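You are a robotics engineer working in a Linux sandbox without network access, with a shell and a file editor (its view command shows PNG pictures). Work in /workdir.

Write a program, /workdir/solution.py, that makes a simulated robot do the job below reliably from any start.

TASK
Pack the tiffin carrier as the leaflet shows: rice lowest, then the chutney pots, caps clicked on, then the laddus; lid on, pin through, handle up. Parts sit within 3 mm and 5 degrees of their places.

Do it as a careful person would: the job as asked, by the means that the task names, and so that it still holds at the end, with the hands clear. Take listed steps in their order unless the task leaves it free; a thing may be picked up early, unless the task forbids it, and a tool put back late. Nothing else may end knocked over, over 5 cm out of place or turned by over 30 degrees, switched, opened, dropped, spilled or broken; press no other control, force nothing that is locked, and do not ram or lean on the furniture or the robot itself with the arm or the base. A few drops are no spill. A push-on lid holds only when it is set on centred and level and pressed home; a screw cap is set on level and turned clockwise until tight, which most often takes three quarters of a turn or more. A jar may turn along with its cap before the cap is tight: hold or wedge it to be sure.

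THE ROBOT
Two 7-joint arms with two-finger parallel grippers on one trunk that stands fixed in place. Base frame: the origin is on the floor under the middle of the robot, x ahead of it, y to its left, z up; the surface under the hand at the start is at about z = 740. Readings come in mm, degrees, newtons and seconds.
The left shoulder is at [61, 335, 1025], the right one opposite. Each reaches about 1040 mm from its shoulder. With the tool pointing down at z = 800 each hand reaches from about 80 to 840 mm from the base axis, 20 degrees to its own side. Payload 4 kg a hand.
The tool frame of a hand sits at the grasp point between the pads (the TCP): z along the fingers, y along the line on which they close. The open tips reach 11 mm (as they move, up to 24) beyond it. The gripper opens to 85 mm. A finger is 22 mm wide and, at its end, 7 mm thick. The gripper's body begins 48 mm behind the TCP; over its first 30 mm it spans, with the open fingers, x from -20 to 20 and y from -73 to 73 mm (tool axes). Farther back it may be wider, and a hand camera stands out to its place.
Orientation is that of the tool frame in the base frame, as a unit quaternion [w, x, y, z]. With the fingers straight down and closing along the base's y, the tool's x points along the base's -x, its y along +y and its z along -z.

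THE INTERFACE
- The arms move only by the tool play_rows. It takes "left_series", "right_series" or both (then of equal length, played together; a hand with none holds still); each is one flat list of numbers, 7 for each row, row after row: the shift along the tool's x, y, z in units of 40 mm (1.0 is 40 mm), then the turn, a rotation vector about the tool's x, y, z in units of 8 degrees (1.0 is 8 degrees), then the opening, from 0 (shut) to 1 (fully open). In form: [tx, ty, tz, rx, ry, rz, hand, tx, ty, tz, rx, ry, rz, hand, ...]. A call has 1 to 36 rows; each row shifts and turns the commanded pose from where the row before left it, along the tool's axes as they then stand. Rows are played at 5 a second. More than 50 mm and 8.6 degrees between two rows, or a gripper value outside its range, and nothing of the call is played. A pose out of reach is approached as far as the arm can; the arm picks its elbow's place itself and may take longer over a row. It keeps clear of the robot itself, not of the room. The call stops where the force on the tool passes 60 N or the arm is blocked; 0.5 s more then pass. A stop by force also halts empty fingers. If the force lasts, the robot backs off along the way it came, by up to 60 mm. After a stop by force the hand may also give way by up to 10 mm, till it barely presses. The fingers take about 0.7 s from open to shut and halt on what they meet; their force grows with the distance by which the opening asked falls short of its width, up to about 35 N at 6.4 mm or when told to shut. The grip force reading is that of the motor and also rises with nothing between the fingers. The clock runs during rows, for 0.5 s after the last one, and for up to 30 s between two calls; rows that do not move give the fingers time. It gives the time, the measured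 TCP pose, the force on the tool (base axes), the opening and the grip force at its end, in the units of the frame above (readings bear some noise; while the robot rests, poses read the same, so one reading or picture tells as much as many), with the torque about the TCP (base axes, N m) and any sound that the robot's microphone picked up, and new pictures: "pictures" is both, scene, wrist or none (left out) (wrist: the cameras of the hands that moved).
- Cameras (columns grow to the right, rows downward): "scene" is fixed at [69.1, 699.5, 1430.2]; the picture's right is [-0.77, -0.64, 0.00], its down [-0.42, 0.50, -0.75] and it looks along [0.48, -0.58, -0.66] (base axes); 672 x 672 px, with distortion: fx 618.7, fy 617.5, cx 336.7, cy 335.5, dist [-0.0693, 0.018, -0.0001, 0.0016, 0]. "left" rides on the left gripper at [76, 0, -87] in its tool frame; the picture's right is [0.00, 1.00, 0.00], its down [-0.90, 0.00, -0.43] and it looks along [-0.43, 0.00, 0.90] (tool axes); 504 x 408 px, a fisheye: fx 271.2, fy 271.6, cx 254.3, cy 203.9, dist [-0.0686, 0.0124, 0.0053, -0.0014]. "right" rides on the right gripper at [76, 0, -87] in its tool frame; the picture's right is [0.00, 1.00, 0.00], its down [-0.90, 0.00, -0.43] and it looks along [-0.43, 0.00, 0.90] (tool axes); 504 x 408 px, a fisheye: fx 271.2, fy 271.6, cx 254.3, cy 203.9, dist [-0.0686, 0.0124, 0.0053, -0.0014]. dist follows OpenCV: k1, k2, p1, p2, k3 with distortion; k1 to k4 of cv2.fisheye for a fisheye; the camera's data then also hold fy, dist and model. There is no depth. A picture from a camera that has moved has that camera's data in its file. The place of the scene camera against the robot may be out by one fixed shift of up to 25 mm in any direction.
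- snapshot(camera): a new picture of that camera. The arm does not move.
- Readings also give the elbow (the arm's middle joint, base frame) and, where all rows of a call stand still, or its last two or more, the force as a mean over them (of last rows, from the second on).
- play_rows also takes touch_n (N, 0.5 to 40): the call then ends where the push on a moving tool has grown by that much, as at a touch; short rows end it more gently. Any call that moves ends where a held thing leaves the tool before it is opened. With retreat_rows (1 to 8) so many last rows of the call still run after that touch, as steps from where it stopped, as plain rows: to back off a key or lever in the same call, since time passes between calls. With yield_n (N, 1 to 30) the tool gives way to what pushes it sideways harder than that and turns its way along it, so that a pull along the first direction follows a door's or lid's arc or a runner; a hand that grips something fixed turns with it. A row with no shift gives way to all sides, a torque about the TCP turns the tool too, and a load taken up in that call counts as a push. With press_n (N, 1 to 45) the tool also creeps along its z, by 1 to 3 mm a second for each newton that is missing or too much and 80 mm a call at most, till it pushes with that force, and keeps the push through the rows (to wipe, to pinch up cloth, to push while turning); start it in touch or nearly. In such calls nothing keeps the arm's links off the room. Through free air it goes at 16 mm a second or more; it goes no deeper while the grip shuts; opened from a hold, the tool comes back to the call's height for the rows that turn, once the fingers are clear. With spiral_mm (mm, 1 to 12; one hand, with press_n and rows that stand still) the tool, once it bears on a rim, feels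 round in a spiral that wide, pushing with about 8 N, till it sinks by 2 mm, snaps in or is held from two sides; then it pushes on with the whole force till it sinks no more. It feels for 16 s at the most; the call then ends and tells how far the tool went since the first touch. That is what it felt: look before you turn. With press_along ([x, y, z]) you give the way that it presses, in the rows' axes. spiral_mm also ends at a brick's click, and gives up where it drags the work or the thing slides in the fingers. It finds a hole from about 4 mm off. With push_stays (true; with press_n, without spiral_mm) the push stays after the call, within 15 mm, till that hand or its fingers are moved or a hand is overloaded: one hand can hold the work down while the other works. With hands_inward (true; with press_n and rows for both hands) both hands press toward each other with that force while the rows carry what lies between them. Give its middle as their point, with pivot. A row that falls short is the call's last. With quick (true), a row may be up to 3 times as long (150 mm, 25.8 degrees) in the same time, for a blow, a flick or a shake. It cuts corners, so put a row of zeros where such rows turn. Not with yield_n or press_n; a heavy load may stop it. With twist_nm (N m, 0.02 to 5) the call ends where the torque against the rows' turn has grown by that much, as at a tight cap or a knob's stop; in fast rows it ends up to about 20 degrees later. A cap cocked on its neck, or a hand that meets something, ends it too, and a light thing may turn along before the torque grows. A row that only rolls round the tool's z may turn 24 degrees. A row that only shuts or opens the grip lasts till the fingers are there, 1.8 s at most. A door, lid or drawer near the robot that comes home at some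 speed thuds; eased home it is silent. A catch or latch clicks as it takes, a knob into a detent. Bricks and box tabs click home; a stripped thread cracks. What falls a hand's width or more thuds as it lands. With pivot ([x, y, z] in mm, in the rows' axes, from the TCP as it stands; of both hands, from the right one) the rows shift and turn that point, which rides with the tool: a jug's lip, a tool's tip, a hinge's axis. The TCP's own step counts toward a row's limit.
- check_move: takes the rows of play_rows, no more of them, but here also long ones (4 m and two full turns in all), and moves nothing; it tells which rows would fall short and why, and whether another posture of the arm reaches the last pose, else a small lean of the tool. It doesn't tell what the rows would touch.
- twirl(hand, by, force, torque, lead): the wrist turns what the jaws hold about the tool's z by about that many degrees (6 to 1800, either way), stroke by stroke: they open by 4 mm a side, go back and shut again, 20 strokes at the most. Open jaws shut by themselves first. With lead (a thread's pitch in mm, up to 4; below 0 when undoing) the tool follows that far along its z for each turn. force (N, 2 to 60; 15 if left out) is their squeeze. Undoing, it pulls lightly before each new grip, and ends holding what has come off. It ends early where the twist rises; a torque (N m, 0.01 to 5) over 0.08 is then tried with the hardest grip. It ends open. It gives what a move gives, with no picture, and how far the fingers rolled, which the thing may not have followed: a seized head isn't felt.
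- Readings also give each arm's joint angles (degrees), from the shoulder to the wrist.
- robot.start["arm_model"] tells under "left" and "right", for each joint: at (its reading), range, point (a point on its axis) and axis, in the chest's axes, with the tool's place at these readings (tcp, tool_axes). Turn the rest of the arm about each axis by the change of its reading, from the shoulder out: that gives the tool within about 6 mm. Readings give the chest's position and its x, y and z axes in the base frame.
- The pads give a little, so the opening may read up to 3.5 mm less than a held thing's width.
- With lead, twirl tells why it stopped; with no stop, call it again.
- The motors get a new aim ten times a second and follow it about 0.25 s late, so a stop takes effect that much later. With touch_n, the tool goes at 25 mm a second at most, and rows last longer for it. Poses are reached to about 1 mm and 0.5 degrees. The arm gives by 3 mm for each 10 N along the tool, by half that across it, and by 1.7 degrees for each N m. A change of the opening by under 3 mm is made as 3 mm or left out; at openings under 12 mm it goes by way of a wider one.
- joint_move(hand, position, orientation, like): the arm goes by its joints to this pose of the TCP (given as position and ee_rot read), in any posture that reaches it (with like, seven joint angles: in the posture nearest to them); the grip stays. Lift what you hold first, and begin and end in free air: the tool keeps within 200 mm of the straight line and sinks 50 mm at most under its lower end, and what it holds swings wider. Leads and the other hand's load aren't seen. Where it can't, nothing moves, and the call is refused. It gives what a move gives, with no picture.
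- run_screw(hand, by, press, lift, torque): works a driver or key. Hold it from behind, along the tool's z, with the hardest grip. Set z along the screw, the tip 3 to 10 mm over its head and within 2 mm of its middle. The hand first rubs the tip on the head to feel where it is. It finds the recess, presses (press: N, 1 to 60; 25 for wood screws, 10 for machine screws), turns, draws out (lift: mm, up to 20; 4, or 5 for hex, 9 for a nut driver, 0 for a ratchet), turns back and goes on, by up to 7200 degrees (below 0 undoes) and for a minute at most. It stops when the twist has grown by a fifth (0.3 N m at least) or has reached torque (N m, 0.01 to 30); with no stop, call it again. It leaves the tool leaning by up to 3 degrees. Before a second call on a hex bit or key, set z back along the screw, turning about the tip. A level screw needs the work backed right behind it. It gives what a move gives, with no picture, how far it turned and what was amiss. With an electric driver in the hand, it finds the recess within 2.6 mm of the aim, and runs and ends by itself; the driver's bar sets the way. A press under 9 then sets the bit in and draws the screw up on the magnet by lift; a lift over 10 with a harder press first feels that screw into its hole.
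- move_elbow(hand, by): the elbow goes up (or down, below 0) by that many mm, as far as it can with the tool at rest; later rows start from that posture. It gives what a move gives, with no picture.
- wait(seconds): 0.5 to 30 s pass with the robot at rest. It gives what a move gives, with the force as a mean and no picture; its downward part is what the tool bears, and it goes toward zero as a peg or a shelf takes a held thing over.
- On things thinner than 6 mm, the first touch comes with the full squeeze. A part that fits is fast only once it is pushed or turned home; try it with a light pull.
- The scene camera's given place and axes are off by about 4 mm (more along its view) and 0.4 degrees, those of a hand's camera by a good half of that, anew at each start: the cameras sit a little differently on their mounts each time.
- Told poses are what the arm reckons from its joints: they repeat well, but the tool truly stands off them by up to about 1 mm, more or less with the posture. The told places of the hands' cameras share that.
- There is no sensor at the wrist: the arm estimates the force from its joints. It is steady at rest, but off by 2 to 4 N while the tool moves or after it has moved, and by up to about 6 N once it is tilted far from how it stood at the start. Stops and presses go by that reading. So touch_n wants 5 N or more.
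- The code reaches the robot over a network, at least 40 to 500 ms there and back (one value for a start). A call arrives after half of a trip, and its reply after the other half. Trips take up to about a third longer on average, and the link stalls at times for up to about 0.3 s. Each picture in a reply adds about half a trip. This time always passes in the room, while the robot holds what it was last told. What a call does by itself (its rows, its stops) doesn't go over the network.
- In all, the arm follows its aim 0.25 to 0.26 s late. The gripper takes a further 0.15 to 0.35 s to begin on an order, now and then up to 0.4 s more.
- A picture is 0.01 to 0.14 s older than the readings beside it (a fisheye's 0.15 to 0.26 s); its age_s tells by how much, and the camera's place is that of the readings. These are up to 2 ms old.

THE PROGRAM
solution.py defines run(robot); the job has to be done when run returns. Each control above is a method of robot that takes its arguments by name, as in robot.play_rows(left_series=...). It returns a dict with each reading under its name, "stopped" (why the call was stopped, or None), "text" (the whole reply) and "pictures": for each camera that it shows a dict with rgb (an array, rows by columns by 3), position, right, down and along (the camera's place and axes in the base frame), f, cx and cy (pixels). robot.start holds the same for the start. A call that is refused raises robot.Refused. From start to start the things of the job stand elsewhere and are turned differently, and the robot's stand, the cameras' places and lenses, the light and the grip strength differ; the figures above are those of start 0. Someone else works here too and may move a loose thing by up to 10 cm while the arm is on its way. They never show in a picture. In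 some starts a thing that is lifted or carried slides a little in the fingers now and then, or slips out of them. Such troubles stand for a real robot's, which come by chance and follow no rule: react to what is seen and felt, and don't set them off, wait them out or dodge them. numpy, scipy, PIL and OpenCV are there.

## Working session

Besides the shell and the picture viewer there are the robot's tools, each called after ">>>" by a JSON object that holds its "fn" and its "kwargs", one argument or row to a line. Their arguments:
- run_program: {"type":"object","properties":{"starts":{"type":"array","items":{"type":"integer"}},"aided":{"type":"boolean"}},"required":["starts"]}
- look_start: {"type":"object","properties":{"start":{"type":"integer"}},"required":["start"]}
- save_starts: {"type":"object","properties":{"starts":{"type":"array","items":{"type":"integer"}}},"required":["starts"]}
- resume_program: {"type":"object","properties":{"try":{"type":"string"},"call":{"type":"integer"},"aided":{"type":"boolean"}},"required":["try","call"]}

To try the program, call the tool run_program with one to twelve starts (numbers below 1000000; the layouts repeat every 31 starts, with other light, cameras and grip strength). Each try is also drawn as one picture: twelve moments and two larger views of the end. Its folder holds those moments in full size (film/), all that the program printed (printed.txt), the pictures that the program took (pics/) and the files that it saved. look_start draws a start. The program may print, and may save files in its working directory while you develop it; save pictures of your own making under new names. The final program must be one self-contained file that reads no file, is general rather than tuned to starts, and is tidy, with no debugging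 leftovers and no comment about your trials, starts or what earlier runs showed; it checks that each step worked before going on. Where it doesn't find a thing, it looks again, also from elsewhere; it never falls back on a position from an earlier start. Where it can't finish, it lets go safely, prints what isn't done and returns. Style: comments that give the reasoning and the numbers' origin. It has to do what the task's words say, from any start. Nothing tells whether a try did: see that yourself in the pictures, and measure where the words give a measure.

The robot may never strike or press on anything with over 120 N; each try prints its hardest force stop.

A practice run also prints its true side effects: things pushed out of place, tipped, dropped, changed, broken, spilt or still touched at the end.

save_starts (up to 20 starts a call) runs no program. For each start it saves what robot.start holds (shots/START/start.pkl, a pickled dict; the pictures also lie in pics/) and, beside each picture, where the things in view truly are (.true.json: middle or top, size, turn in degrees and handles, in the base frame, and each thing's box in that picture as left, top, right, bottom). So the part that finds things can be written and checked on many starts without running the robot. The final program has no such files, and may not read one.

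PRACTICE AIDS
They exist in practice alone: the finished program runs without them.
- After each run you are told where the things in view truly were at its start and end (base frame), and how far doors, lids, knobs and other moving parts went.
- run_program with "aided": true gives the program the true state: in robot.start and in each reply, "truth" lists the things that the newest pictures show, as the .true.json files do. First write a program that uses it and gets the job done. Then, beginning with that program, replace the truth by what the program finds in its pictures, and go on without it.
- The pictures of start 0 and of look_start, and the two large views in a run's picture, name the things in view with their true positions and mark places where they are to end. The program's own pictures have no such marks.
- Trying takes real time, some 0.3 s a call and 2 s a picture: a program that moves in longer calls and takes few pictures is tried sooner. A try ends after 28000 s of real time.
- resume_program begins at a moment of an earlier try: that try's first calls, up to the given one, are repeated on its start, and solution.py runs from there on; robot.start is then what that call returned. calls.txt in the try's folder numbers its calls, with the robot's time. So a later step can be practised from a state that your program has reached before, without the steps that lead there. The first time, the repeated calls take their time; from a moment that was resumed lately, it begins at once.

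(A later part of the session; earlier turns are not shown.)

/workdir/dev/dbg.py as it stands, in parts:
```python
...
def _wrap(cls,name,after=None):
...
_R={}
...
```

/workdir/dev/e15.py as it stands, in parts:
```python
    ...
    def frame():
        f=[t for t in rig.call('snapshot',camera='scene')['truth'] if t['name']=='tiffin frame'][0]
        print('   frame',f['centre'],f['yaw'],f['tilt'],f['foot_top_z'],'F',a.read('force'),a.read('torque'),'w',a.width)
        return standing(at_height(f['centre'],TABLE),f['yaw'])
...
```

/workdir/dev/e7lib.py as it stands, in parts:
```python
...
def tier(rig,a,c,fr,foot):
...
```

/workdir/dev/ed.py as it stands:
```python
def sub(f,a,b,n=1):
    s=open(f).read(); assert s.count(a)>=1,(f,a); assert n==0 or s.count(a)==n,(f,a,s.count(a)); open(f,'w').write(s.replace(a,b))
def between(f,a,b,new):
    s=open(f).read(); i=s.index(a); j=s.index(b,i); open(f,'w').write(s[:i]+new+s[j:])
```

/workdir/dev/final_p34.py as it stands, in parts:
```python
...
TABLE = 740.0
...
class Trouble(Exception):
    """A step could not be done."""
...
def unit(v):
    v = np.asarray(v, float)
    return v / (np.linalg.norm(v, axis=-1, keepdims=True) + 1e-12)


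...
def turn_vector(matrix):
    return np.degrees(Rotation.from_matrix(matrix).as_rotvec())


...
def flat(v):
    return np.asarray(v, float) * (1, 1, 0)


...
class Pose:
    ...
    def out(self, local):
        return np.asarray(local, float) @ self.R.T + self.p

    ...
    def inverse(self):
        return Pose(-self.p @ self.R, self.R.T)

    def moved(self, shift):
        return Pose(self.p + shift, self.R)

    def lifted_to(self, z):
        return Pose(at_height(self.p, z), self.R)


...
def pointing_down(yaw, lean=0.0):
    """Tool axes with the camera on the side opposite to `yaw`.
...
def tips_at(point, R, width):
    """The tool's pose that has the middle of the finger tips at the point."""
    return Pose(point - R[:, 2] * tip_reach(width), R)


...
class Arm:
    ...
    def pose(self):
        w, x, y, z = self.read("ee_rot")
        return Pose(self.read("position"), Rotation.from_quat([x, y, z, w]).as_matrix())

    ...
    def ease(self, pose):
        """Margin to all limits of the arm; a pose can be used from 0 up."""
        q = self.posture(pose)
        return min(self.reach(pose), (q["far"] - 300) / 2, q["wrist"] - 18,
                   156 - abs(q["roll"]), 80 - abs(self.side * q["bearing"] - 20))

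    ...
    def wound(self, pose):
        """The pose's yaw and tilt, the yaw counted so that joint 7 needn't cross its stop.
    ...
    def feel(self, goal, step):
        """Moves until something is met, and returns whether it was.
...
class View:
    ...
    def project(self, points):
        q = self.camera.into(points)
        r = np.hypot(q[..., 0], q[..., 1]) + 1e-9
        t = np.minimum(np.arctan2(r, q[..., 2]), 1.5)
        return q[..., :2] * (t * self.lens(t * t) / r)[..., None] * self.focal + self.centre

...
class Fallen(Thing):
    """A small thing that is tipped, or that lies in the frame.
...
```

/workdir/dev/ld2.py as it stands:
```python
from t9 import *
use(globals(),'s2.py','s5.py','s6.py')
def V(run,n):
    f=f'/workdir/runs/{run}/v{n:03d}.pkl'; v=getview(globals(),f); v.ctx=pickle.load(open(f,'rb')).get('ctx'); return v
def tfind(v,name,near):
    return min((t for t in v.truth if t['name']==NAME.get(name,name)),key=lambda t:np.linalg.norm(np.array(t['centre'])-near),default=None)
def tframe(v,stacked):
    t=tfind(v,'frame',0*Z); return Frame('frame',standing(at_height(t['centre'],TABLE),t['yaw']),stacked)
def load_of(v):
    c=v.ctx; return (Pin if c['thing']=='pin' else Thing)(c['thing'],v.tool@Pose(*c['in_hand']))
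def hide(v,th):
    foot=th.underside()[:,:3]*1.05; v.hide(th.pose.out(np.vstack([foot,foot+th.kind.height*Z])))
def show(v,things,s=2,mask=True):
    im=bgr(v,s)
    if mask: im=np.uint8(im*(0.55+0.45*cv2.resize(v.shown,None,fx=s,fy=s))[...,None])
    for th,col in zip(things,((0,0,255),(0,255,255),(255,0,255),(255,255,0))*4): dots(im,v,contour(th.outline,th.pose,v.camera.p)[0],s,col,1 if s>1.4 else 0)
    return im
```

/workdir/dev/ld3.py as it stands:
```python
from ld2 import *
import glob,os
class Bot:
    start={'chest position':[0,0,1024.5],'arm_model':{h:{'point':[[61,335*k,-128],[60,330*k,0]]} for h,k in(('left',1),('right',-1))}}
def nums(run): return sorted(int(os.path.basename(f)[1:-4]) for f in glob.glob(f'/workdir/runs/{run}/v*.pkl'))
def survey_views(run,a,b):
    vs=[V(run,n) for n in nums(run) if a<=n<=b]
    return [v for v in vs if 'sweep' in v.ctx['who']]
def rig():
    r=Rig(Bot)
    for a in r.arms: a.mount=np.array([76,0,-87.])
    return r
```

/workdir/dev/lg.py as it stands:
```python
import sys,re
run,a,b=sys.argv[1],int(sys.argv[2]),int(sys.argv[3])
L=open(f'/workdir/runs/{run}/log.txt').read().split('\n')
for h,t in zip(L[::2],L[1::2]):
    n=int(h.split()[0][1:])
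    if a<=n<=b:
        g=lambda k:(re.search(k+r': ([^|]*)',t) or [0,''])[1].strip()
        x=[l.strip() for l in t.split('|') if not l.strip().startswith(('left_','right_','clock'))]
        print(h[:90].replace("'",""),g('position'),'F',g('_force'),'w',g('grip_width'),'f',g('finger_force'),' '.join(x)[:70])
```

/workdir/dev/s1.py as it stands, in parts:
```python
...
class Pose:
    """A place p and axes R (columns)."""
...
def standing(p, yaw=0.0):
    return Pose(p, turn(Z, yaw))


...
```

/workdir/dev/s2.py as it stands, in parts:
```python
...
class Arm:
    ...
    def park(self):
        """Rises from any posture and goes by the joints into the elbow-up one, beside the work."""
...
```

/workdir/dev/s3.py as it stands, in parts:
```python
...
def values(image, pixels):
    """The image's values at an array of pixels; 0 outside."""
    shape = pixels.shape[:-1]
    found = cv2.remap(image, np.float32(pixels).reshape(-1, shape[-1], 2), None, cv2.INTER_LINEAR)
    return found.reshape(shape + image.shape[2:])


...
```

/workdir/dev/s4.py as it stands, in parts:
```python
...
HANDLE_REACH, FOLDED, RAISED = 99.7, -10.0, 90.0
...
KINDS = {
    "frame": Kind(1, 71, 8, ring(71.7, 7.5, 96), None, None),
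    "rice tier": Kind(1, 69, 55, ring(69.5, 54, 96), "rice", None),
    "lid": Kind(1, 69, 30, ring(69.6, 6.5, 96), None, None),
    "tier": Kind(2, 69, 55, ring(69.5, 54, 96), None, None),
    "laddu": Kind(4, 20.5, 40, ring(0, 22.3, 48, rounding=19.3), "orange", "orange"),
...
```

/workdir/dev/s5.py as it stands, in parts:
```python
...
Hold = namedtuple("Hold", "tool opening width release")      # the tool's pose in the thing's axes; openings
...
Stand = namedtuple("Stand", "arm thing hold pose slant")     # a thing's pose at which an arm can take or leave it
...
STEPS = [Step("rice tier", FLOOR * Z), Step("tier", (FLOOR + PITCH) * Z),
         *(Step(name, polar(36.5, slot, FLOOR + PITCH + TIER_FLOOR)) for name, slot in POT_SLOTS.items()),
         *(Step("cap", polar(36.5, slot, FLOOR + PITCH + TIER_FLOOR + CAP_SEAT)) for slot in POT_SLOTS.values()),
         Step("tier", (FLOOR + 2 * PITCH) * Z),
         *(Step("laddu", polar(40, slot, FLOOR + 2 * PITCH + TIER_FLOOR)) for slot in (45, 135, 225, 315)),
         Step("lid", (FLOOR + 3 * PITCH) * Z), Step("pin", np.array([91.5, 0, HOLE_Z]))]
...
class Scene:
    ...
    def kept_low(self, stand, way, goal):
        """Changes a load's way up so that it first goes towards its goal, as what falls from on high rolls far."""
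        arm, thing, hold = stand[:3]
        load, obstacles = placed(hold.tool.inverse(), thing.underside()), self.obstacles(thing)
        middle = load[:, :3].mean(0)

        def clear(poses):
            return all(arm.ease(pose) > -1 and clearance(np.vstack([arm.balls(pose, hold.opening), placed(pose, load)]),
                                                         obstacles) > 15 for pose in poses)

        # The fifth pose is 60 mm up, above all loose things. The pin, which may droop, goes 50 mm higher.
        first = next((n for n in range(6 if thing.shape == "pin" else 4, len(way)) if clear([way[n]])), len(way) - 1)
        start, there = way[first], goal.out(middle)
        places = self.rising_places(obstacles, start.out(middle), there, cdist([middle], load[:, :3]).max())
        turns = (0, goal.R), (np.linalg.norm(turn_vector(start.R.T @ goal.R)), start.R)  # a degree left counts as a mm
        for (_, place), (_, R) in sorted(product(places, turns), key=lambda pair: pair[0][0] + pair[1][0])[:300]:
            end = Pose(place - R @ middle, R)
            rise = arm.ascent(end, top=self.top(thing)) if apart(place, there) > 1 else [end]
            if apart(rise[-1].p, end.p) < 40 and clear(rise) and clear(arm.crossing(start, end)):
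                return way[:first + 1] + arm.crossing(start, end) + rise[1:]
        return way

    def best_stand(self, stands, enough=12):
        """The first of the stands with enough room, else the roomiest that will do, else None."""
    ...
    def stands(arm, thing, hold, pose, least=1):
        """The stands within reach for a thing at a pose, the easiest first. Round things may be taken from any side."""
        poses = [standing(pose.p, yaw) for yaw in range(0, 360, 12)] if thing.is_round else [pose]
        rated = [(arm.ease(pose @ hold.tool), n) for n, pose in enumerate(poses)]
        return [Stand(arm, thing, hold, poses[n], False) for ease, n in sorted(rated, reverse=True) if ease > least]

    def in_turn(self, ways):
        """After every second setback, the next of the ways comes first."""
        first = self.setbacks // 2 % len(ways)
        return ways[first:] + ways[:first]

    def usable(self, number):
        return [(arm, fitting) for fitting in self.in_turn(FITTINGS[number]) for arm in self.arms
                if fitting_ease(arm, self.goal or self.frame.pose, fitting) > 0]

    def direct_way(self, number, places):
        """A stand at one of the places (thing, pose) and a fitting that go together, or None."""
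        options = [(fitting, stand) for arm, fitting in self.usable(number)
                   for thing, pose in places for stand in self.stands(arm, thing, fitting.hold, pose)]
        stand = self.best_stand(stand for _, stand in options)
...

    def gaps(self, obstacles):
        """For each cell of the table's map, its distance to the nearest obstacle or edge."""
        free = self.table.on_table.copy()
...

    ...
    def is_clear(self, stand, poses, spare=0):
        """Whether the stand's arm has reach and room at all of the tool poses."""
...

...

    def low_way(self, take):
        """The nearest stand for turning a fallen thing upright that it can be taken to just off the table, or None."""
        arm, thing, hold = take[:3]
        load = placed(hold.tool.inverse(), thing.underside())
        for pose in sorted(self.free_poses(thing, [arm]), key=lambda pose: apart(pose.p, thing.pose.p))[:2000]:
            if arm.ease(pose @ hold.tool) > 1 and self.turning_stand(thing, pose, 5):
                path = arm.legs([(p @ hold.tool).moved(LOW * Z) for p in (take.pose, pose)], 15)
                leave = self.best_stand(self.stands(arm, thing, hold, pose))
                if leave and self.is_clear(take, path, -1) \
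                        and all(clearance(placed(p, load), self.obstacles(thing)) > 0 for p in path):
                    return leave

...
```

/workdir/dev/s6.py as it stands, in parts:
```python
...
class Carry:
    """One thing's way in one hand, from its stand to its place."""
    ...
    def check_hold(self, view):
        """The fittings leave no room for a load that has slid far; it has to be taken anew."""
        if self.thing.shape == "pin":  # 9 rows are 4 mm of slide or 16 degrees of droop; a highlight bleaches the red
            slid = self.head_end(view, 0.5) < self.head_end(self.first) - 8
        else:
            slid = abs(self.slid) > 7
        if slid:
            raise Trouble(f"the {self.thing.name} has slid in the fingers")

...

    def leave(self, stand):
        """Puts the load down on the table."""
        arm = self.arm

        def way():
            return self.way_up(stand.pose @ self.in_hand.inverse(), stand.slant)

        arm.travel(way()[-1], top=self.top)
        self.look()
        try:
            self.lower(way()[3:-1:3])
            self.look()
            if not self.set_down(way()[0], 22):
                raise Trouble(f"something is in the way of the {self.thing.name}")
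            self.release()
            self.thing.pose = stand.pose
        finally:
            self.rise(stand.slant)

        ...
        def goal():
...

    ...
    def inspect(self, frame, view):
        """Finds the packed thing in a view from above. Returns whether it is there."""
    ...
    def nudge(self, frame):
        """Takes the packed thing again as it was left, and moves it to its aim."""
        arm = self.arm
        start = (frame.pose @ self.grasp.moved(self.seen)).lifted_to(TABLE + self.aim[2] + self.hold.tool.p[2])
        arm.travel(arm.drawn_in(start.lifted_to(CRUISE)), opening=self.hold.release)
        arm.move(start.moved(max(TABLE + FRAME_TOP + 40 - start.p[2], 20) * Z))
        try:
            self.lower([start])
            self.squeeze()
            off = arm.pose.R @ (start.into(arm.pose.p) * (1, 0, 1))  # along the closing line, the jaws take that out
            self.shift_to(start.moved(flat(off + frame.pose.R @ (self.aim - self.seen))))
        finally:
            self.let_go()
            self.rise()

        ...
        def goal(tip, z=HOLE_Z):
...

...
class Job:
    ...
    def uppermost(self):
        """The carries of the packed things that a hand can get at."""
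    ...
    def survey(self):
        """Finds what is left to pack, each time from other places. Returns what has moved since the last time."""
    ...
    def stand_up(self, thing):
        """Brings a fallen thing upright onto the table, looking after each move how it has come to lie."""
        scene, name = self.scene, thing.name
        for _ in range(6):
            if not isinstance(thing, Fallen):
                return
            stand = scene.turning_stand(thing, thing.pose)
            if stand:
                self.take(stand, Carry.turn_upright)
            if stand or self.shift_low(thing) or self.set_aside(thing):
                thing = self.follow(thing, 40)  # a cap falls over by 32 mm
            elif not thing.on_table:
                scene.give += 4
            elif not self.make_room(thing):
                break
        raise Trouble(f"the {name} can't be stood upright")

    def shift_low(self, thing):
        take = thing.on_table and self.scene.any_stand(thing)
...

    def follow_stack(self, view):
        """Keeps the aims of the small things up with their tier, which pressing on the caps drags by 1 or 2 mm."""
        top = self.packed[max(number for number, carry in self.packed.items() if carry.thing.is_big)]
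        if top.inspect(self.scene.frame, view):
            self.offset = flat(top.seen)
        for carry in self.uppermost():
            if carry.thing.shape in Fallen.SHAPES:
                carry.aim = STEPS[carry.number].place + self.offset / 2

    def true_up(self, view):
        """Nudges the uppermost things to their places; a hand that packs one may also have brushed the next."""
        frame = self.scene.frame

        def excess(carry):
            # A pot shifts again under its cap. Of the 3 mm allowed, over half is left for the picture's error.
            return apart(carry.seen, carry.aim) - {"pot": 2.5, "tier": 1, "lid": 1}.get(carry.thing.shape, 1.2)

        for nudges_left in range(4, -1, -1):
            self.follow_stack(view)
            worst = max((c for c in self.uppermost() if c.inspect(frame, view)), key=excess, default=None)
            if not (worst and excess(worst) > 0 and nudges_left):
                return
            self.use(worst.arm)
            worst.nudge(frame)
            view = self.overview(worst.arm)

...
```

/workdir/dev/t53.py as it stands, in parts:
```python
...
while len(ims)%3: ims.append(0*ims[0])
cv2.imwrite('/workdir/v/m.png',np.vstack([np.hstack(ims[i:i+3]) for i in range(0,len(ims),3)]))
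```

```bash
cd /workdir/dev; mkdir -p bak65; cp s?.py bak65/; cat > p39.py <<'EOF'
from ed import *
between('s5.py','    def direct_way(self, number, places):','    def gaps(self, obstacles):','''    def direct_way(self, number, places):
        """A stand at one of the places (thing, pose) and a fitting that go together, or None."""
        def effort(fitting, stand):
            """Turning a load takes longer than moving it, so 12 degrees of that weigh as much as 1 of ease."""
            take, leave = (pose @ stand.hold.tool for pose in (stand.pose, (self.goal or self.frame.pose) @ fitting.place))
            return abs(stand.arm.wound(take) - stand.arm.wound(leave))[0] / 12 - min(stand.arm.ease(take), 10)

        options = [(fitting, stand) for arm, fitting in self.usable(number) for thing, pose in places
                   for stand in sorted(self.stands(arm, thing, fitting.hold, pose), key=partial(effort, fitting))]
        stand = self.best_stand(stand for _, stand in options)
        return stand and (stand, next(f for f, s in options if s.hold is stand.hold))

''')
EOF
cat ed.py; python3 p39.py; sed -n '/def direct_way/,/def gaps/p' s5.py; time python3 t53.py 0 2 2>&1 | tail -8
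```

```text
def sub(f,a,b,n=1):
    s=open(f).read(); assert s.count(a)>=1,(f,a); assert n==0 or s.count(a)==n,(f,a,s.count(a)); open(f,'w').write(s.replace(a,b))
def between(f,a,b,new):
    s=open(f).read(); i=s.index(a); j=s.index(b,i); open(f,'w').write(s[:i]+new+s[j:])
    def direct_way(self, number, places):
        """A stand at one of the places (thing, pose) and a fitting that go together, or None."""
        def effort(fitting, stand):
            """Turning a load takes longer than moving it, so 12 degrees of that weigh as much as 1 of ease."""
            take, leave = (pose @ stand.hold.tool for pose in (stand.pose, (self.goal or self.frame.pose) @ fitting.place))
            return abs(stand.arm.wound(take) - stand.arm.wound(leave))[0] / 12 - min(stand.arm.ease(take), 10)

        options = [(fitting, stand) for arm, fitting in self.usable(number) for thing, pose in places
                   for stand in sorted(self.stands(arm, thing, fitting.hold, pose), key=partial(effort, fitting))]
        stand = self.best_stand(stand for _, stand in options)
        return stand and (stand, next(f for f, s in options if s.hold is stand.hold))

    def gaps(self, obstacles):
tier   45 dist 286 high 234 (max 414) level<=65: 0.98 <=115: 1.00 none 0.00 turn left 8 of 24 depth 220->199 (min 81) time 0.07 max 0.3 rows 19 over 0.000
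pot    45 dist 258 high 202 (max 403) level<=65: 0.91 <=115: 0.98 none 0.00 turn left 10 of 24 depth 145->199 (min 66) time 0.10 max 0.8 rows 20 over 0.006
cap    45 dist 332 high 220 (max 467) level<=65: 0.96 <=115: 0.98 none 0.00 turn left 18 of 43 depth 160->209 (min 48) time 0.09 max 0.8 rows 23 over 0.000
laddu  60 dist 303 high 187 (max 377) level<=65: 0.88 <=115: 0.90 none 0.03 turn left 7 of 27 depth 172->223 (min 39) time 0.11 max 1.6 rows 21 over 0.003
lid    15 dist 432 high 202 (max 205) level<=65: 1.00 <=115: 1.00 none 0.00 turn left 0 of 17 depth 96->240 (min 213) time 0.06 max 0.1 rows 24 over 0.000
pin    15 dist 381 high 281 (max 419) level<=65: 0.00 <=115: 0.93 none 0.00 turn left 52 of 105 depth 203->212 (min 153) time 0.10 max 0.3 rows 27 over 0.000
real	1m32.199s
user	1m30.183s
sys	0m1.777s
```

```bash
cd /workdir/dev; cat > p40.py <<'EOF'
from ed import *
sub('s5.py','''        turns = (0, goal.R), (np.linalg.norm(turn_vector(start.R.T @ goal.R)), start.R)  # a degree left counts as a mm
''','''        turns = (0, goal.R), (2 * np.linalg.norm(turn_vector(start.R.T @ goal.R)), start.R)  # a degree left counts 2 mm
''')
sub('s5.py','''    def low_way(self, take):''','''    def dragging_stand(self, thing):
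        """A stand for the shut fingers over a stray in the tier, best over its upper edge; or None."""
        for off, lean, yaw, arm in product((20, 10, 0), (0, -15, 15), range(0, 360, 30), self.in_turn(self.arms)):
            tool = tips_at(thing.pose.out(-off * X) + thing.half * Z, pointing_down(yaw, lean), 0)
            stand = Stand(arm, thing, Hold(thing.pose.inverse() @ tool, 0, 0, 0), thing.pose, False)
            if self.is_clear(stand, [tool.moved(self.inwards(thing) - 12 * Z)]) and self.best_stand([stand]):
                return stand

    def inwards(self, thing):
        """A shift towards the frame's middle that makes room for a finger at the tier's wall."""
        return 20 * unit(flat(self.frame.pose.p - thing.pose.p))

    def low_way(self, take):''')
sub('s6.py','''    def leave(self, stand):''','''    def drag(self):
        """Presses on a stray's upper edge, which levers it level on the pot it leans on, and draws it off the wall."""
        self.arm.feel(self.arm.pose.moved(-20 * Z), 2)
        self.arm.feel(self.arm.pose.moved(self.scene.inwards(self.thing)), 2)

    def leave(self, stand):''')
sub('s6.py','''                break
        raise Trouble(f"the {name} can't be stood upright")
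''','''                break
        stand = isinstance(thing, Fallen) and not thing.on_table and scene.dragging_stand(thing)
        if stand:
            self.take(stand, Carry.drag)
        raise Trouble(f"the {name} can't be stood upright as it lies")
''')
sub('s6.py','''            slid = abs(self.slid) > 7
''','''            slid = abs(self.slid) > (12 if self.thing.shape == "tier" else 7)  # a tier's droop reads as up to 5 mm more
''')
sub('s6.py','''        start = (frame.pose @ self.grasp.moved(self.seen)).lifted_to(TABLE + self.aim[2] + self.hold.tool.p[2])
''','''        level = TABLE + self.aim[2] + self.hold.tool.p[2] + 11 * (self.thing.name == "tier")  # above the caps in it
        start = (frame.pose @ self.grasp.moved(self.seen)).lifted_to(level)
''')
between('s6.py','    def follow_stack(self, view):','    def true_up(self, view):','''    def follow_stack(self, view):
        """Keeps the small things' aims up with their tier. Returns the carries of what may be nudged.

        Pressing on the caps drags their tier by up to 3 mm, so it is among them once all are on.
        """
        top = self.packed[max(number for number, carry in self.packed.items() if carry.thing.is_big)]
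        if top.inspect(self.scene.frame, view):
            self.offset = flat(top.seen)
        layer = self.uppermost()
        for carry in layer:
            if carry.thing.shape in Fallen.SHAPES:
                carry.aim = STEPS[carry.number].place + self.offset / 2
        return layer + [top] * all(carry.thing.shape == "cap" for carry in layer)

''')
sub('s6.py','''            self.follow_stack(view)
            worst = max((c for c in self.uppermost() if c.inspect(frame, view)), key=excess, default=None)
''','''            worst = max((c for c in self.follow_stack(view) if c.inspect(frame, view)), key=excess, default=None)
''')
EOF
python3 p40.py; cat e29.py; cat e21.py; cat mk2.sh; cat ../runs/065_start421/calls.txt | sed -n '385,400p'
```

```text
# resumed with everything packed; the pin is then pulled out by the robot itself
_OUT=[5,15,28,45,75,150]
_la=Pin.locate_aloft
def _la2(self,views):
    t=time.time(); ok=_la(self,views); fr=_J[0].scene.frame
    _w('  ALOFT',ok,f's{self.strength:.2f}',fr.pose.into(self.pose.p),f'slope{np.degrees(np.arcsin(self.pose.R[2,0])):.0f} yaw{wrap(self.pose.yaw-fr.pose.yaw):.0f}',_err(self,sum((v.truth or [] for v in views),[])),f'{time.time()-t:.1f}s'); return ok
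Pin.locate_aloft=_la2
def inject(robot,raised=RAISED):
    j=Job(robot)
    for arm in j.arms: arm.cruise=TABLE+HINGE_Z+HANDLE_REACH+45
    for arm in j.arms: arm.park()
    global find_things
    ft=find_things
    def find_things(table,wanted,known,*s):
        r=ft(table,Counter(['frame']),known,4,raised)
        if abs(wrap(r[0].pose.yaw+93))>90: r[0].pose=standing(r[0].pose.p,r[0].pose.yaw+180)
        r[0].raised=FOLDED
        return r
    j.packed={n:None for n in range(15)}
    j.survey(); find_things=ft; j.scene.frame.raised=raised
    for n,st in enumerate(STEPS):
        arm,f=j.scene.usable(n)[0]
        th=(Pin if st.name=='pin' else Thing)(st.name,standing(Z))
        c=Carry(j.scene,Stand(arm,th,f.hold,th.pose,False)); c.number=n; c.aim=f.place.p; c.grasp=Pose(0*Z,f.place.R)@f.hold.tool
        j.packed[n]=j.carry=c
    return j
def loop(j):
    j.finished=False; j.setbacks=0; n0=_N[0]
    try: j.finish()
    except Trouble as t: print('  noticed:',t)
    while not j.finished and j.setbacks<3:
        try:
            j.put_down(); j.take_stock(j.survey()); j.prepare()
            while j.todo: j.step(j.todo[0])
            j.finish()
        except Trouble as t:
            print('  ',t); j.setbacks+=1
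    print('finished',j.finished,_R.get(14),'calls',_N[0]-n0)
def pull(j,d):
    j.swing_handle(FOLDED); c=j.packed[14]; arm=j.use(c.arm); frame=j.scene.frame; j.confirm(c)
    start=(frame.pose@c.grasp.moved(c.seen)).lifted_to(TABLE+c.aim[2]+c.hold.tool.p[2])
    arm.travel(arm.drawn_in(start.lifted_to(CRUISE)),opening=c.hold.release)
    arm.move(start.moved(53*Z)); c.lower([start]); c.squeeze()
    arm.move(arm.pose.moved(d*frame.pose.R[:,0]),step=5,still=2); c.release(); c.rise()
def run(robot):
    if 'arm_model' not in robot.start: robot.start['arm_model']=_MODEL
    j=inject(robot); loop(j)
    for d in _OUT:
        if not j.finished: break
        print('OUT',d); _w('OUT',d); pull(j,d); loop(j)
    j.use(None)
_MODEL= {'left': {'point': [[60.0, 330.0, -128.4], [61.1, 335.3, 0.0]]}, 'right': {'point': [[60.0, -330.0, -128.4], [56.5, -334.1, 0.0]]}}


_prep=Job.prepare; _S={}
def _prepare(job):
    sc=job.scene
    if not _S:
        rng=np.random.default_rng(int(abs(job.rig.robot.start['right_position'][0])*10))
        _S['drops']={int(rng.choice(c)):float(rng.choice(h)) for c,h in (((2,3,4),(30,70,130)),((5,6,7),(30,70,110)),((10,11,12),(30,60,100)),((0,1,8,13,13),(25,50)))}
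        _w('PLAN',_S)
        for name,tilt in [[('cap',180),('laddu',135),('red pot',180),('white pot',90),('green pot',90),('red pot',180)][i] for i in rng.permutation(6)]:
          for th in [t for t in sc.loose if t.name==name and type(t) is Thing]:
            i=sc.loose.index(th); st=None
            for yaw in range(0,360,20 if tilt<180 else 360):
                f=Fallen(name,th.pose.p,yaw,tilt); f.pose=f.at(th.pose.p,yaw); sc.loose[i]=f
                st=sc.turning_stand(f,f.pose)
                if st: break
            if st:
                _w('FLIP',name,tilt); job.take(st,Carry.turn_upright); raise Slip('flipped')
            sc.loose[i]=th
    _prep(job)
Job.prepare=_prepare
_pk=Carry.pack
def _pack(self,fitting,pot=None):
    h=_S['drops'].pop(self.number,None)
    if h is None: return _pk(self,fitting,pot)
    place=fitting.place; self.sight_frame(place.R@self.in_hand.R.T); goal=self.scene.frame.pose@place@self.in_hand.inverse()
    self.arm.move(goal.moved(fitting.entry),step=30,still=2)
    try:
        self.lower([goal.moved(min(h,fitting.entry[2])*Z)]); self.arm.grip(self.hold.release); _w('DROP',self.thing.name,h)
    finally: self.rise()
    raise Slip('dropped')
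Carry.pack=_pack
#!/bin/bash
cd /workdir/dev; cat "$@" > /workdir/solution.py
385 970.9 s snapshot
386 975.1 s play_rows
387 977.3 s joint_move
388 982.1 s play_rows
389 982.2 s snapshot
390 984.1 s play_rows
391 984.2 s snapshot
392 986.3 s play_rows
393 986.4 s snapshot
394 988.4 s play_rows
395 988.5 s snapshot
396 1021.1 s play_rows
397 1027.8 s joint_move
398 1032.0 s play_rows
399 1032.1 s snapshot
400 1035.0 s play_rows
```

```bash
cd /workdir/dev; cat > e30.py <<'EOF'


# resumed with the first steps packed
def inject(robot,done,yaw):
    j=Job(robot)
    for arm in j.arms: arm.park()
    global find_things
    ft=find_things; stacked=sum(KINDS[s.name].radius>50 for s in STEPS[:done])
    def find_things(table,wanted,known,*s):
        r=ft(table,wanted,known,stacked,FOLDED); return r
    j.packed={n:None for n in range(done)}
    j.survey(); find_things=ft
    for n,st in enumerate(STEPS[:done]):
        arm,f=j.scene.usable(n)[0]
        th=(Pin if st.name=='pin' else Thing)(st.name,standing(Z))
        c=Carry(j.scene,Stand(arm,th,f.hold,th.pose,False)); c.number=n; c.aim=f.place.p; c.grasp=Pose(0*Z,f.place.R)@f.hold.tool
        j.packed[n]=c
    return j
_step=Job.step
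def _st(self,n):
    if n>=9: self.finished=True; raise Trouble('enough')
    _step(self,n)
Job.step=_st
_wrap(Carry,'drag')
def run(robot):
    if 'arm_model' not in robot.start: robot.start['arm_model']=_MODEL
    j=inject(robot,6,0); j.setbacks=2
    j.run(); print(' '.join(_R.values()))
_MODEL= {'left': {'point': [[60.0, 330.0, -128.4], [61.1, 335.3, 0.0]]}, 'right': {'point': [[60.0, -330.0, -128.4], [56.5, -334.1, 0.0]]}}
EOF
bash mk2.sh s1.py s2.py s3.py s4.py s5.py s6.py dbg.py e30.py; python3 -c "import sys; sys.path.insert(0,'/workdir'); import solution"
```

```text
(no output)
```

>>> {"fn": "resume_program", "kwargs": {
  "try": "065_start421",
  "call": 352,
  "aided": true
}}

```text
start 421: the program ran to its end; ended at 2472 s after 579 calls; force stops 0; side effects: none; picture: runs/066_start421/film.png
truly, at the start (base frame, mm): tiffin frame middle [610.0, -36.0, 843.0], turned 5.0 degrees; rice tier middle [480.0, 185.0, 767.0], turned -90.0 degrees; tiffin tier middle [660.0, 185.0, 767.0], turned -103.0 degrees; tiffin tier middle [665.0, 399.0, 767.0], turned -113.0 degrees; chutney pot middle [426.0, -142.0, 755.0], turned 172.0 degrees; chutney pot middle [460.0, 31.0, 755.0], turned 116.0 degrees; chutney pot middle [549.0, -255.0, 755.0], turned 45.0 degrees; laddu middle [734.0, 40.0, 759.0], turned -69.0 degrees; laddu middle [471.0, -279.0, 759.0], turned 147.0 degrees; laddu middle [535.0, -330.0, 759.0], turned 3.0 degrees; laddu middle [583.0, -175.0, 759.0], turned 146.0 degrees; tiffin lid middle [464.0, 413.0, 755.0], turned 59.0 degrees; locking pin middle [733.0, -251.0, 751.0], turned -173.0 degrees; blue pot cap middle [466.0, -62.0, 745.0], turned 116.0 degrees; blue pot cap middle [812.0, -277.0, 745.0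], turned -6.0 degrees; blue pot cap middle [466.0, -434.0, 745.0], turned 139.0 degrees
truly, at the end (base frame, mm): tiffin frame middle [624.0, -47.0, 843.0], turned -86.0 degrees; rice tier middle [624.0, -48.0, 771.0], turned -166.0 degrees; tiffin tier middle [624.0, -46.0, 871.0], turned -106.0 degrees; tiffin tier middle [624.0, -47.0, 821.0], turned 4.0 degrees; laddu middle [734.0, 40.0, 759.0], turned -69.0 degrees; laddu middle [471.0, -279.0, 759.0], turned 147.0 degrees; laddu middle [535.0, -330.0, 759.0], turned 3.0 degrees; laddu middle [583.0, -175.0, 759.0], turned 146.0 degrees; tiffin lid middle [464.0, 413.0, 755.0], turned 59.0 degrees; locking pin middle [502.0, -534.0, 746.0], turned 60.0 degrees
truly, parts that move: tiffin handle turns from -100 (shut) to 0 (open) degrees: -100 at the start, -100 to -100 on the way, -100 at the end
the cap can't be stood upright as it lies
the cap can't be stood upright as it lies
the cap can't be stood upright as it lies
the cap can't be stood upright as it lies
enough
cap0.6 red1.6 whi1.0 tie0.0 cap0.9 cap0.8 tie1.0
```

```bash
cd /workdir/runs; grep -v "  fit " 066_start421/dev.txt | cut -c1-150 | grep -vE "overview|look load|put_down|survey  t" | head -120
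```

```text
#54   survey moved [] missing ['cap'] odd 5
#88   survey moved [] missing ['cap'] odd 5
#96   inspect 5 seen[0.7 0.8] TRUE cap off[-0.3  1.5] foot0.0 tilt0
#96   inspect 3 seen[-0.8  1. ] TRUE red pot off[-0.7  0.8] foot0.0 tilt0
#96   inspect 4 seen[ 0.4 -0.6] TRUE white pot off[ 1.1 -0.3] foot0.0 tilt0
#96   examine cap [614.2 -41.6] 4 Fallen s0.42 tilt=41 z102 e[ 0.6 -2.8  5.7] tilt145
#98 take cap 40.661451585445356 left [643.6 -71.8] lean0  t=1194 real=914
#106 drag cap t=1212
#110 TROUBLE ['<module>', 'run', 'run', 'take_stock'] h280 at[608.  -26.3] the cap can't be stood upright as it lies
#144   survey moved [] missing ['cap'] odd 5
#152   inspect 5 seen[0.  0.4] TRUE cap off[-0.3  1.5] foot0.0 tilt0
#152   inspect 3 seen[-1.   0.5] TRUE red pot off[-0.7  0.8] foot0.0 tilt0
#152   inspect 4 seen[ 0.8 -1.3] TRUE white pot off[ 1.1 -1.3] foot0.0 tilt0
#152   examine cap [614.5 -41.6] 4 Fallen s0.42 tilt=143 z102 e[-0.5 -1.9  7.4] tilt147
#154 take cap 143.01364248729234 left [642.5 -70.9] lean0  t=1346 real=1050
#162 drag cap t=1365
#166 TROUBLE ['<module>', 'run', 'run', 'take_stock'] h280 at[606.8 -23.6] the cap can't be stood upright as it lies
#198   survey moved [] missing ['cap'] odd 5
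#206   inspect 5 seen[0.6 1.5] TRUE cap off[1.  1.6] foot0.0 tilt0
#206   inspect 3 seen[0.3 1.9] TRUE red pot off[0.4 1.6] foot0.0 tilt0
#206   inspect 4 seen[ 1.6 -1.4] TRUE white pot off[ 2.4 -1. ] foot0.0 tilt0
#206   examine cap [621.3 -42.6] 4 Fallen s0.44 tilt=157 z103 e[ 0.5 -0.1  7.7] tilt157
#206 take cap 156.75747559251806 right [647.5 -75.1] lean0  t=1460 real=1179
#214 drag cap t=1506
#218 TROUBLE ['<module>', 'run', 'run', 'take_stock'] h280 at[651.7 -46.8] the cap can't be stood upright as it lies
#250   survey moved [] missing ['cap'] odd 5
#258   inspect 5 seen[1.4 1.8] TRUE cap off[1.  1.5] foot0.0 tilt0
#258   inspect 3 seen[-0.1  2.8] TRUE red pot off[-0.3  1.9] foot0.0 tilt0
#258   inspect 4 seen[ 2.1 -0.9] TRUE white pot off[ 2.4 -1.6] foot0.0 tilt0
#258   examine cap [623.2 -49.3] 4 Fallen s0.45 tilt=158 z101 e[ 0.  -1.4  4.6] tilt157
#258 take cap 157.61378899088186 right [653.  -79.4] lean15  t=1608 real=1330
#266 drag cap t=1653
#270 TROUBLE ['<module>', 'run', 'run', 'take_stock'] h280 at[649.6 -49.9] the cap can't be stood upright as it lies
#304   survey moved [] missing ['cap'] odd 5
#312   inspect 5 seen[-7.  -3.3] TRUE cap off[-7.3 -3.1] foot0.0 tilt0
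#312   inspect 3 seen[-0.1  2.1] TRUE red pot off[-0.3  1.9] foot0.0 tilt0
#312   inspect 4 seen[ 1.6 -1.6] TRUE white pot off[ 2.4 -1.6] foot0.0 tilt0
#312   examine cap [624.2 -49.1] 4 Fallen s0.59 tilt=166 z100 e[ 0.8 -0.7  1.7] tilt171
#314 take cap 165.68586284089878 left [647.8 -64.7] lean26  t=1780 real=1461
#324   close w53.6 f31.7 off[ 0.4  0.  -0.2]
#324   kept_low rows 13 low z60 end [ 643.5  -62.2 1020. ] 
#325 leave cap t=1805
#334   set_down [ 0.3 -0.9 -0.1] 
#345   examine cap [525. 152.] 3 Fallen s0.55 tilt=180 z6 e[ 0.3 -1.2  0.5] tilt180
#345 takeLOW cap 180 left [525.3 148.8] lean0  t=1866 real=1534
#356   close w53.2 f31.2 off[ 0.8  0.  -0.1]
#357 leave cap t=1899
#362   set_down [-0.2 -0.1  0.1] 
#371   examine cap [504. 152.] 3 Fallen s0.54 tilt=180 z6 e[ 0.8 -0.9  0.5] tilt180
#371 TURN cap 180 left [503.8 152.1] lean5  t=1934 real=1573
#386   set_down [-0.4 -0.3 -1.8] 
#396   examine cap [503.8 152.1] 3 Thing s0.68 tilt=0 z0 e[-0.3 -0.4  0.5]
#406   inspect 5 seen[-7.4 -3.7] TRUE cap off[-6.3 -4.1] foot0.0 tilt0
#406   inspect 3 seen[-0.2  1.9] TRUE red pot off[-0.3  1.9] foot0.0 tilt0
#406   inspect 4 seen[ 2.  -1.1] TRUE white pot off[ 2.4 -1.6] foot0.0 tilt0
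#408   inspect 1 seen[1.3 1.9] TRUE tier off[2.1 1.9] foot0.4 tilt0
#408   inspect 5 seen[-7.5 -4.2] TRUE cap off[-6.3 -4.1] foot0.0 tilt0
#408   inspect 3 seen[-0.3  1.6] TRUE red pot off[-0.3  1.9] foot0.0 tilt0
#408   inspect 4 seen[ 1.9 -1.2] TRUE white pot off[ 2.4 -1.6] foot0.0 tilt0
#408 nudge cap t=2041
#417   set_down [-0.2  0.8 -0.1] 
#421   inspect 1 seen[1.  1.1] TRUE tier off[1.1 0.9] foot0.4 tilt0
#421   inspect 5 seen[ 1.2 -0.3] TRUE cap off[2.6 0.4] foot0.0 tilt0
#421   inspect 3 seen[-0.4  0.6] TRUE red pot off[-0.6  1.5] foot0.0 tilt0
#421   inspect 4 seen[ 1.4 -1.6] TRUE white pot off[ 2.  -2.1] foot0.0 tilt0
#421 take cap  right [495.7 105.6] lean15  t=2078 real=1663
#431   close w52.8 f30.6 off[ 0.4  0.  -0.6]
#431   kept_low rows 18 low z60 end [ 547.1  126.1 1020. ] 
#432 pack cap t=2106
#440   set_down [ 0.7 -0.4  1.6] 
#442 TEXT ['heard: snap']
#448   set_down [-0.3 -0.1  0.1] 
#452   inspect 6 seen[-0.2  0.7] TRUE cap off[-0.7  0.5] foot0.0 tilt0
#452   inspect 1 seen[0.9 1.3] TRUE tier off[1.1 0.9] foot0.4 tilt0
#452   inspect 5 seen[ 2.5 -0.3] TRUE cap off[2.6 0.4] foot0.0 tilt0
#452   inspect 6 seen[-0.2  0.6] TRUE cap off[-0.7  0.5] foot0.0 tilt0
#452   inspect 4 seen[ 1.2 -1.5] TRUE white pot off[ 2.  -2.1] foot0.0 tilt0
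#452 nudge cap t=2146
#459   set_down [-0.3  0.8  0.1] 
#463   inspect 1 seen[0.9 1.3] TRUE tier off[1.1 0.9] foot0.4 tilt0
#463   inspect 5 seen[0.8 0.7] TRUE cap off[0.7 1.5] foot0.0 tilt0
#463   inspect 6 seen[-0.4  0.4] TRUE cap off[-0.7  0.5] foot0.0 tilt0
#463   inspect 4 seen[ 1.5 -2.1] TRUE white pot off[ 2.  -2.1] foot0.0 tilt0
#463 nudge white pot t=2179
#471   set_down [0.3 0.3 0.1] 
#475   inspect 1 seen[1. 1.] TRUE tier off[1.1 0.9] foot0.4 tilt0
#475   inspect 5 seen[0.7 0.5] TRUE cap off[0.7 1.5] foot0.0 tilt0
#475   inspect 6 seen[ 0.2 -0. ] TRUE cap off[-0.7  0.5] foot0.0 tilt0
#475   inspect 4 seen[0.6 1.4] TRUE white pot off[0.3 1. ] foot0.0 tilt0
#475 take cap  right [465.5 -62.5] lean15  t=2210 real=1772
#486   close w52.4 f31.9 off[-0.5  0.  -0.6]
#486   kept_low rows 20 low z60 end [ 506.  -180.1 1020. ] 
#487 pack cap t=2240
#495   set_down [ 0.2 -0.3  1.5] 
#497 TEXT ['heard: snap']
#503   set_down [-0.5 -0.3 -0.1] 
#507   inspect 7 seen[ 0.1 -1.9] TRUE cap off[ 0.1 -1. ] foot0.0 tilt0
#507   inspect 1 seen[1. 1.] TRUE tier off[1.1 0.9] foot0.4 tilt0
#507   inspect 5 seen[0.9 0.6] TRUE cap off[0.7 1.5] foot0.0 tilt0
#507   inspect 6 seen[-0.6  0.3] TRUE cap off[-0.7  0.5] foot0.0 tilt0
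#507   inspect 7 seen[ 0.2 -2.1] TRUE cap off[ 0.1 -1. ] foot0.0 tilt0
#507   inspect 1 seen[1. 1.] TRUE tier off[1.1 0.9] foot0.4 tilt0
#507 nudge cap t=2279
#514   set_down [0.1 0.  0.3] 
#518   inspect 1 seen[0.7 1.4] TRUE tier off[1.1 0.9] foot0.4 tilt0
#518   inspect 5 seen[1. 1.] TRUE cap off[0.7 1.5] foot0.0 tilt0
#518   inspect 6 seen[-0.3  0.8] TRUE cap off[-0.7  0.5] foot0.0 tilt0
#518   inspect 7 seen[0.5 1.3] TRUE cap off[0.3 2. ] foot0.0 tilt0
#518   inspect 1 seen[0.7 1.4] TRUE tier off[1.1 0.9] foot0.4 tilt0
#518 nudge tier t=2310
#526   set_down [0.  0.1 0. ] 
#530   inspect 1 seen[ 1.2 -0.5] TRUE tier off[ 0.9 -1.1] foot0.4 tilt0
#530   inspect 5 seen[ 1.5 -0.8] TRUE cap off[ 0.5 -0.4] foot0.0 tilt0
#530   inspect 6 seen[-0.2 -0.6] TRUE cap off[-0.8 -0.5] foot0.0 tilt0
#530   inspect 7 seen[ 0.  -0.9] TRUE cap off[ 0.2 -0. ] foot0.0 tilt0
#530   inspect 1 seen[ 1.2 -0.5] TRUE tier off[ 0.9 -1.1] foot0.4 tilt0
#530 nudge tier t=2341
#537   set_down [-0.1 -0.   0. ] 
#541   inspect 1 seen[-0.2 -0.4] TRUE tier off[0. 0.] foot0.4 tilt0
#541   inspect 5 seen[-0.5 -1.2] TRUE cap off[-0.5 -0.4] foot0.0 tilt0
```

```bash
cd /workdir/dev; ls ../runs/066_start421/v*.pkl | sed 's/.*v//;s/.pkl//' | tr '\n' ' ' | cut -c1-600; echo; python3 lg.py 066_start421 103 110;  python3 lg.py 066_start421 159 166; python3 lg.py 066_start421 211 218; python3 - <<'EOF'
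from ld3 import *
run='066_start421'; N=nums(run); ims=[]
for n in (90,106,146,162,200,214,252,266,306):
    n=max(k for k in N if k<=n); v=V(run,n); im=bgr(v,2); c=np.int32(v.project(np.array([624,-47,830.]))*2)
    im=cv2.copyMakeBorder(im,250,250,250,250,0)[c[1]:c[1]+500,c[0]:c[0]+500] if v.tool.p[2]<950 else cv2.resize(im[c[1]-160:c[1]+160,c[0]-160:c[0]+160],(500,500))
    cv2.putText(im,str(n),(5,20),0,.7,(0,0,255),2); ims.append(cv2.resize(im,(380,380)))
ims.append(0*ims[0])
cv2.imwrite('/workdir/v/m.png',np.vstack([np.hstack(ims[:5]),np.hstack(ims[5:])]))
EOF
```

```text
006 008 010 012 014 017 021 023 025 027 029 032 036 038 040 046 050 052 060 062 064 066 068 071 075 077 079 081 083 086 090 092 094 096 101 103 106 114 116 119 121 123 126 130 132 135 137 139 142 146 148 150 152 157 159 162 170 172 174 176 178 181 185 187 189 191 193 196 200 202 204 206 208 211 214 222 224 226 228 230 233 237 239 241 243 245 248 252 254 256 258 260 263 266 274 276 279 281 283 286 290 292 295 297 299 302 306 308 310 312 316 319 322 324 328 332 340 342 345 347 351 354 356 359 360 367 369 371 373 377 380 391 393 396 400 402 404 406 408 421 423 427 429 431 434 437 452 463 475 478 

#103 snapshot {camera: left}  F  w  f  taken
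#104 play_rows {left_series: 13, touch_n: 6} [641.8, -53.4, 900.1] F [0.0, 1.9, 1.4] w 0.0 f 26.1 
#105 play_rows {left_series: 9, touch_n: 6} [648.7, -56.9, 884.5] F [-1.4, 2.2, 1.8] w 0.0 f 25.5 
#106 snapshot {camera: left}  F  w  f  taken
#107 play_rows {left_series: 13, touch_n: 6} [648.4, -56.8, 878.8] F [-1.3, 2.3, 2.5] w 0.0 f 26.2 stopped in row 7 (left hand): the force on the tool changed by as much
#108 play_rows {left_series: 11, touch_n: 6} [648.9, -57.0, 878.1] F [-2.4, 3.9, 1.0] w 0.0 f 25.8 stopped in row 5 (left hand): the force on the tool changed by as much
#109 play_rows {left_series: 13, touch_n: 6} [634.1, -43.0, 878.6] F [-2.2, 3.5, -0.1] w 0.0 f 25.8 
#110 play_rows {left_series: 10} [608.0, -26.3, 1019.8] F [-0.5, 2.0, 1.3] w 0.0 f 25.8 
#159 snapshot {camera: left}  F  w  f  taken
#160 play_rows {left_series: 13, touch_n: 6} [642.7, -52.2, 899.8] F [-2.0, 1.4, 1.3] w 0.0 f 23.5 
#161 play_rows {left_series: 10, touch_n: 6} [652.3, -57.6, 884.2] F [0.3, 2.0, 2.4] w 0.0 f 23.4 
#162 snapshot {camera: left}  F  w  f  taken
#163 play_rows {left_series: 13, touch_n: 6} [654.3, -56.9, 874.3] F [-3.1, 3.5, 1.2] w 0.0 f 24.2 stopped in row 11 (left hand): the force on the tool changed by as muc
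#164 play_rows {left_series: 9, touch_n: 6} [653.8, -57.7, 875.7] F [-1.1, 3.3, 2.4] w 0.0 f 24.0 stopped in row 5 (left hand): the force on the tool changed by as much
#165 play_rows {left_series: 13, touch_n: 6} [639.1, -44.2, 874.7] F [-0.6, 0.8, 0.5] w 0.0 f 23.7 
#166 play_rows {left_series: 10} [606.8, -23.6, 1020.5] F [-1.4, 0.9, 1.4] w 0.0 f 24.0 
#211 snapshot {camera: right}  F  w  f  taken
#212 play_rows {right_series: 13, touch_n: 6} [661.1, -63.1, 895.1] F [0.2, 1.8, 0.1] w 0.0 f 24.6 
#213 play_rows {right_series: 8, touch_n: 6} [662.2, -63.0, 880.8] F [0.7, 1.6, 0.4] w 0.0 f 23.9 
#214 snapshot {camera: right}  F  w  f  taken
#215 play_rows {right_series: 13, touch_n: 6} [661.6, -61.7, 867.3] F [-2.5, 0.7, 0.8] w 0.0 f 24.4 stopped in row 12 (right hand): the force on the tool changed by as mu
#216 play_rows {right_series: 7, touch_n: 6} [663.1, -61.6, 867.4] F [-3.3, 1.3, 0.2] w 0.0 f 24.2 stopped in row 6 (right hand): the force on the tool changed by as muc
#217 play_rows {right_series: 13, touch_n: 6} [652.3, -46.0, 867.4] F [-1.1, 0.2, -1.2] w 0.0 f 24.0 
#218 play_rows {right_series: 10} [651.7, -46.8, 1019.8] F [-1.0, 0.3, -0.6] w 0.0 f 24.5 
```

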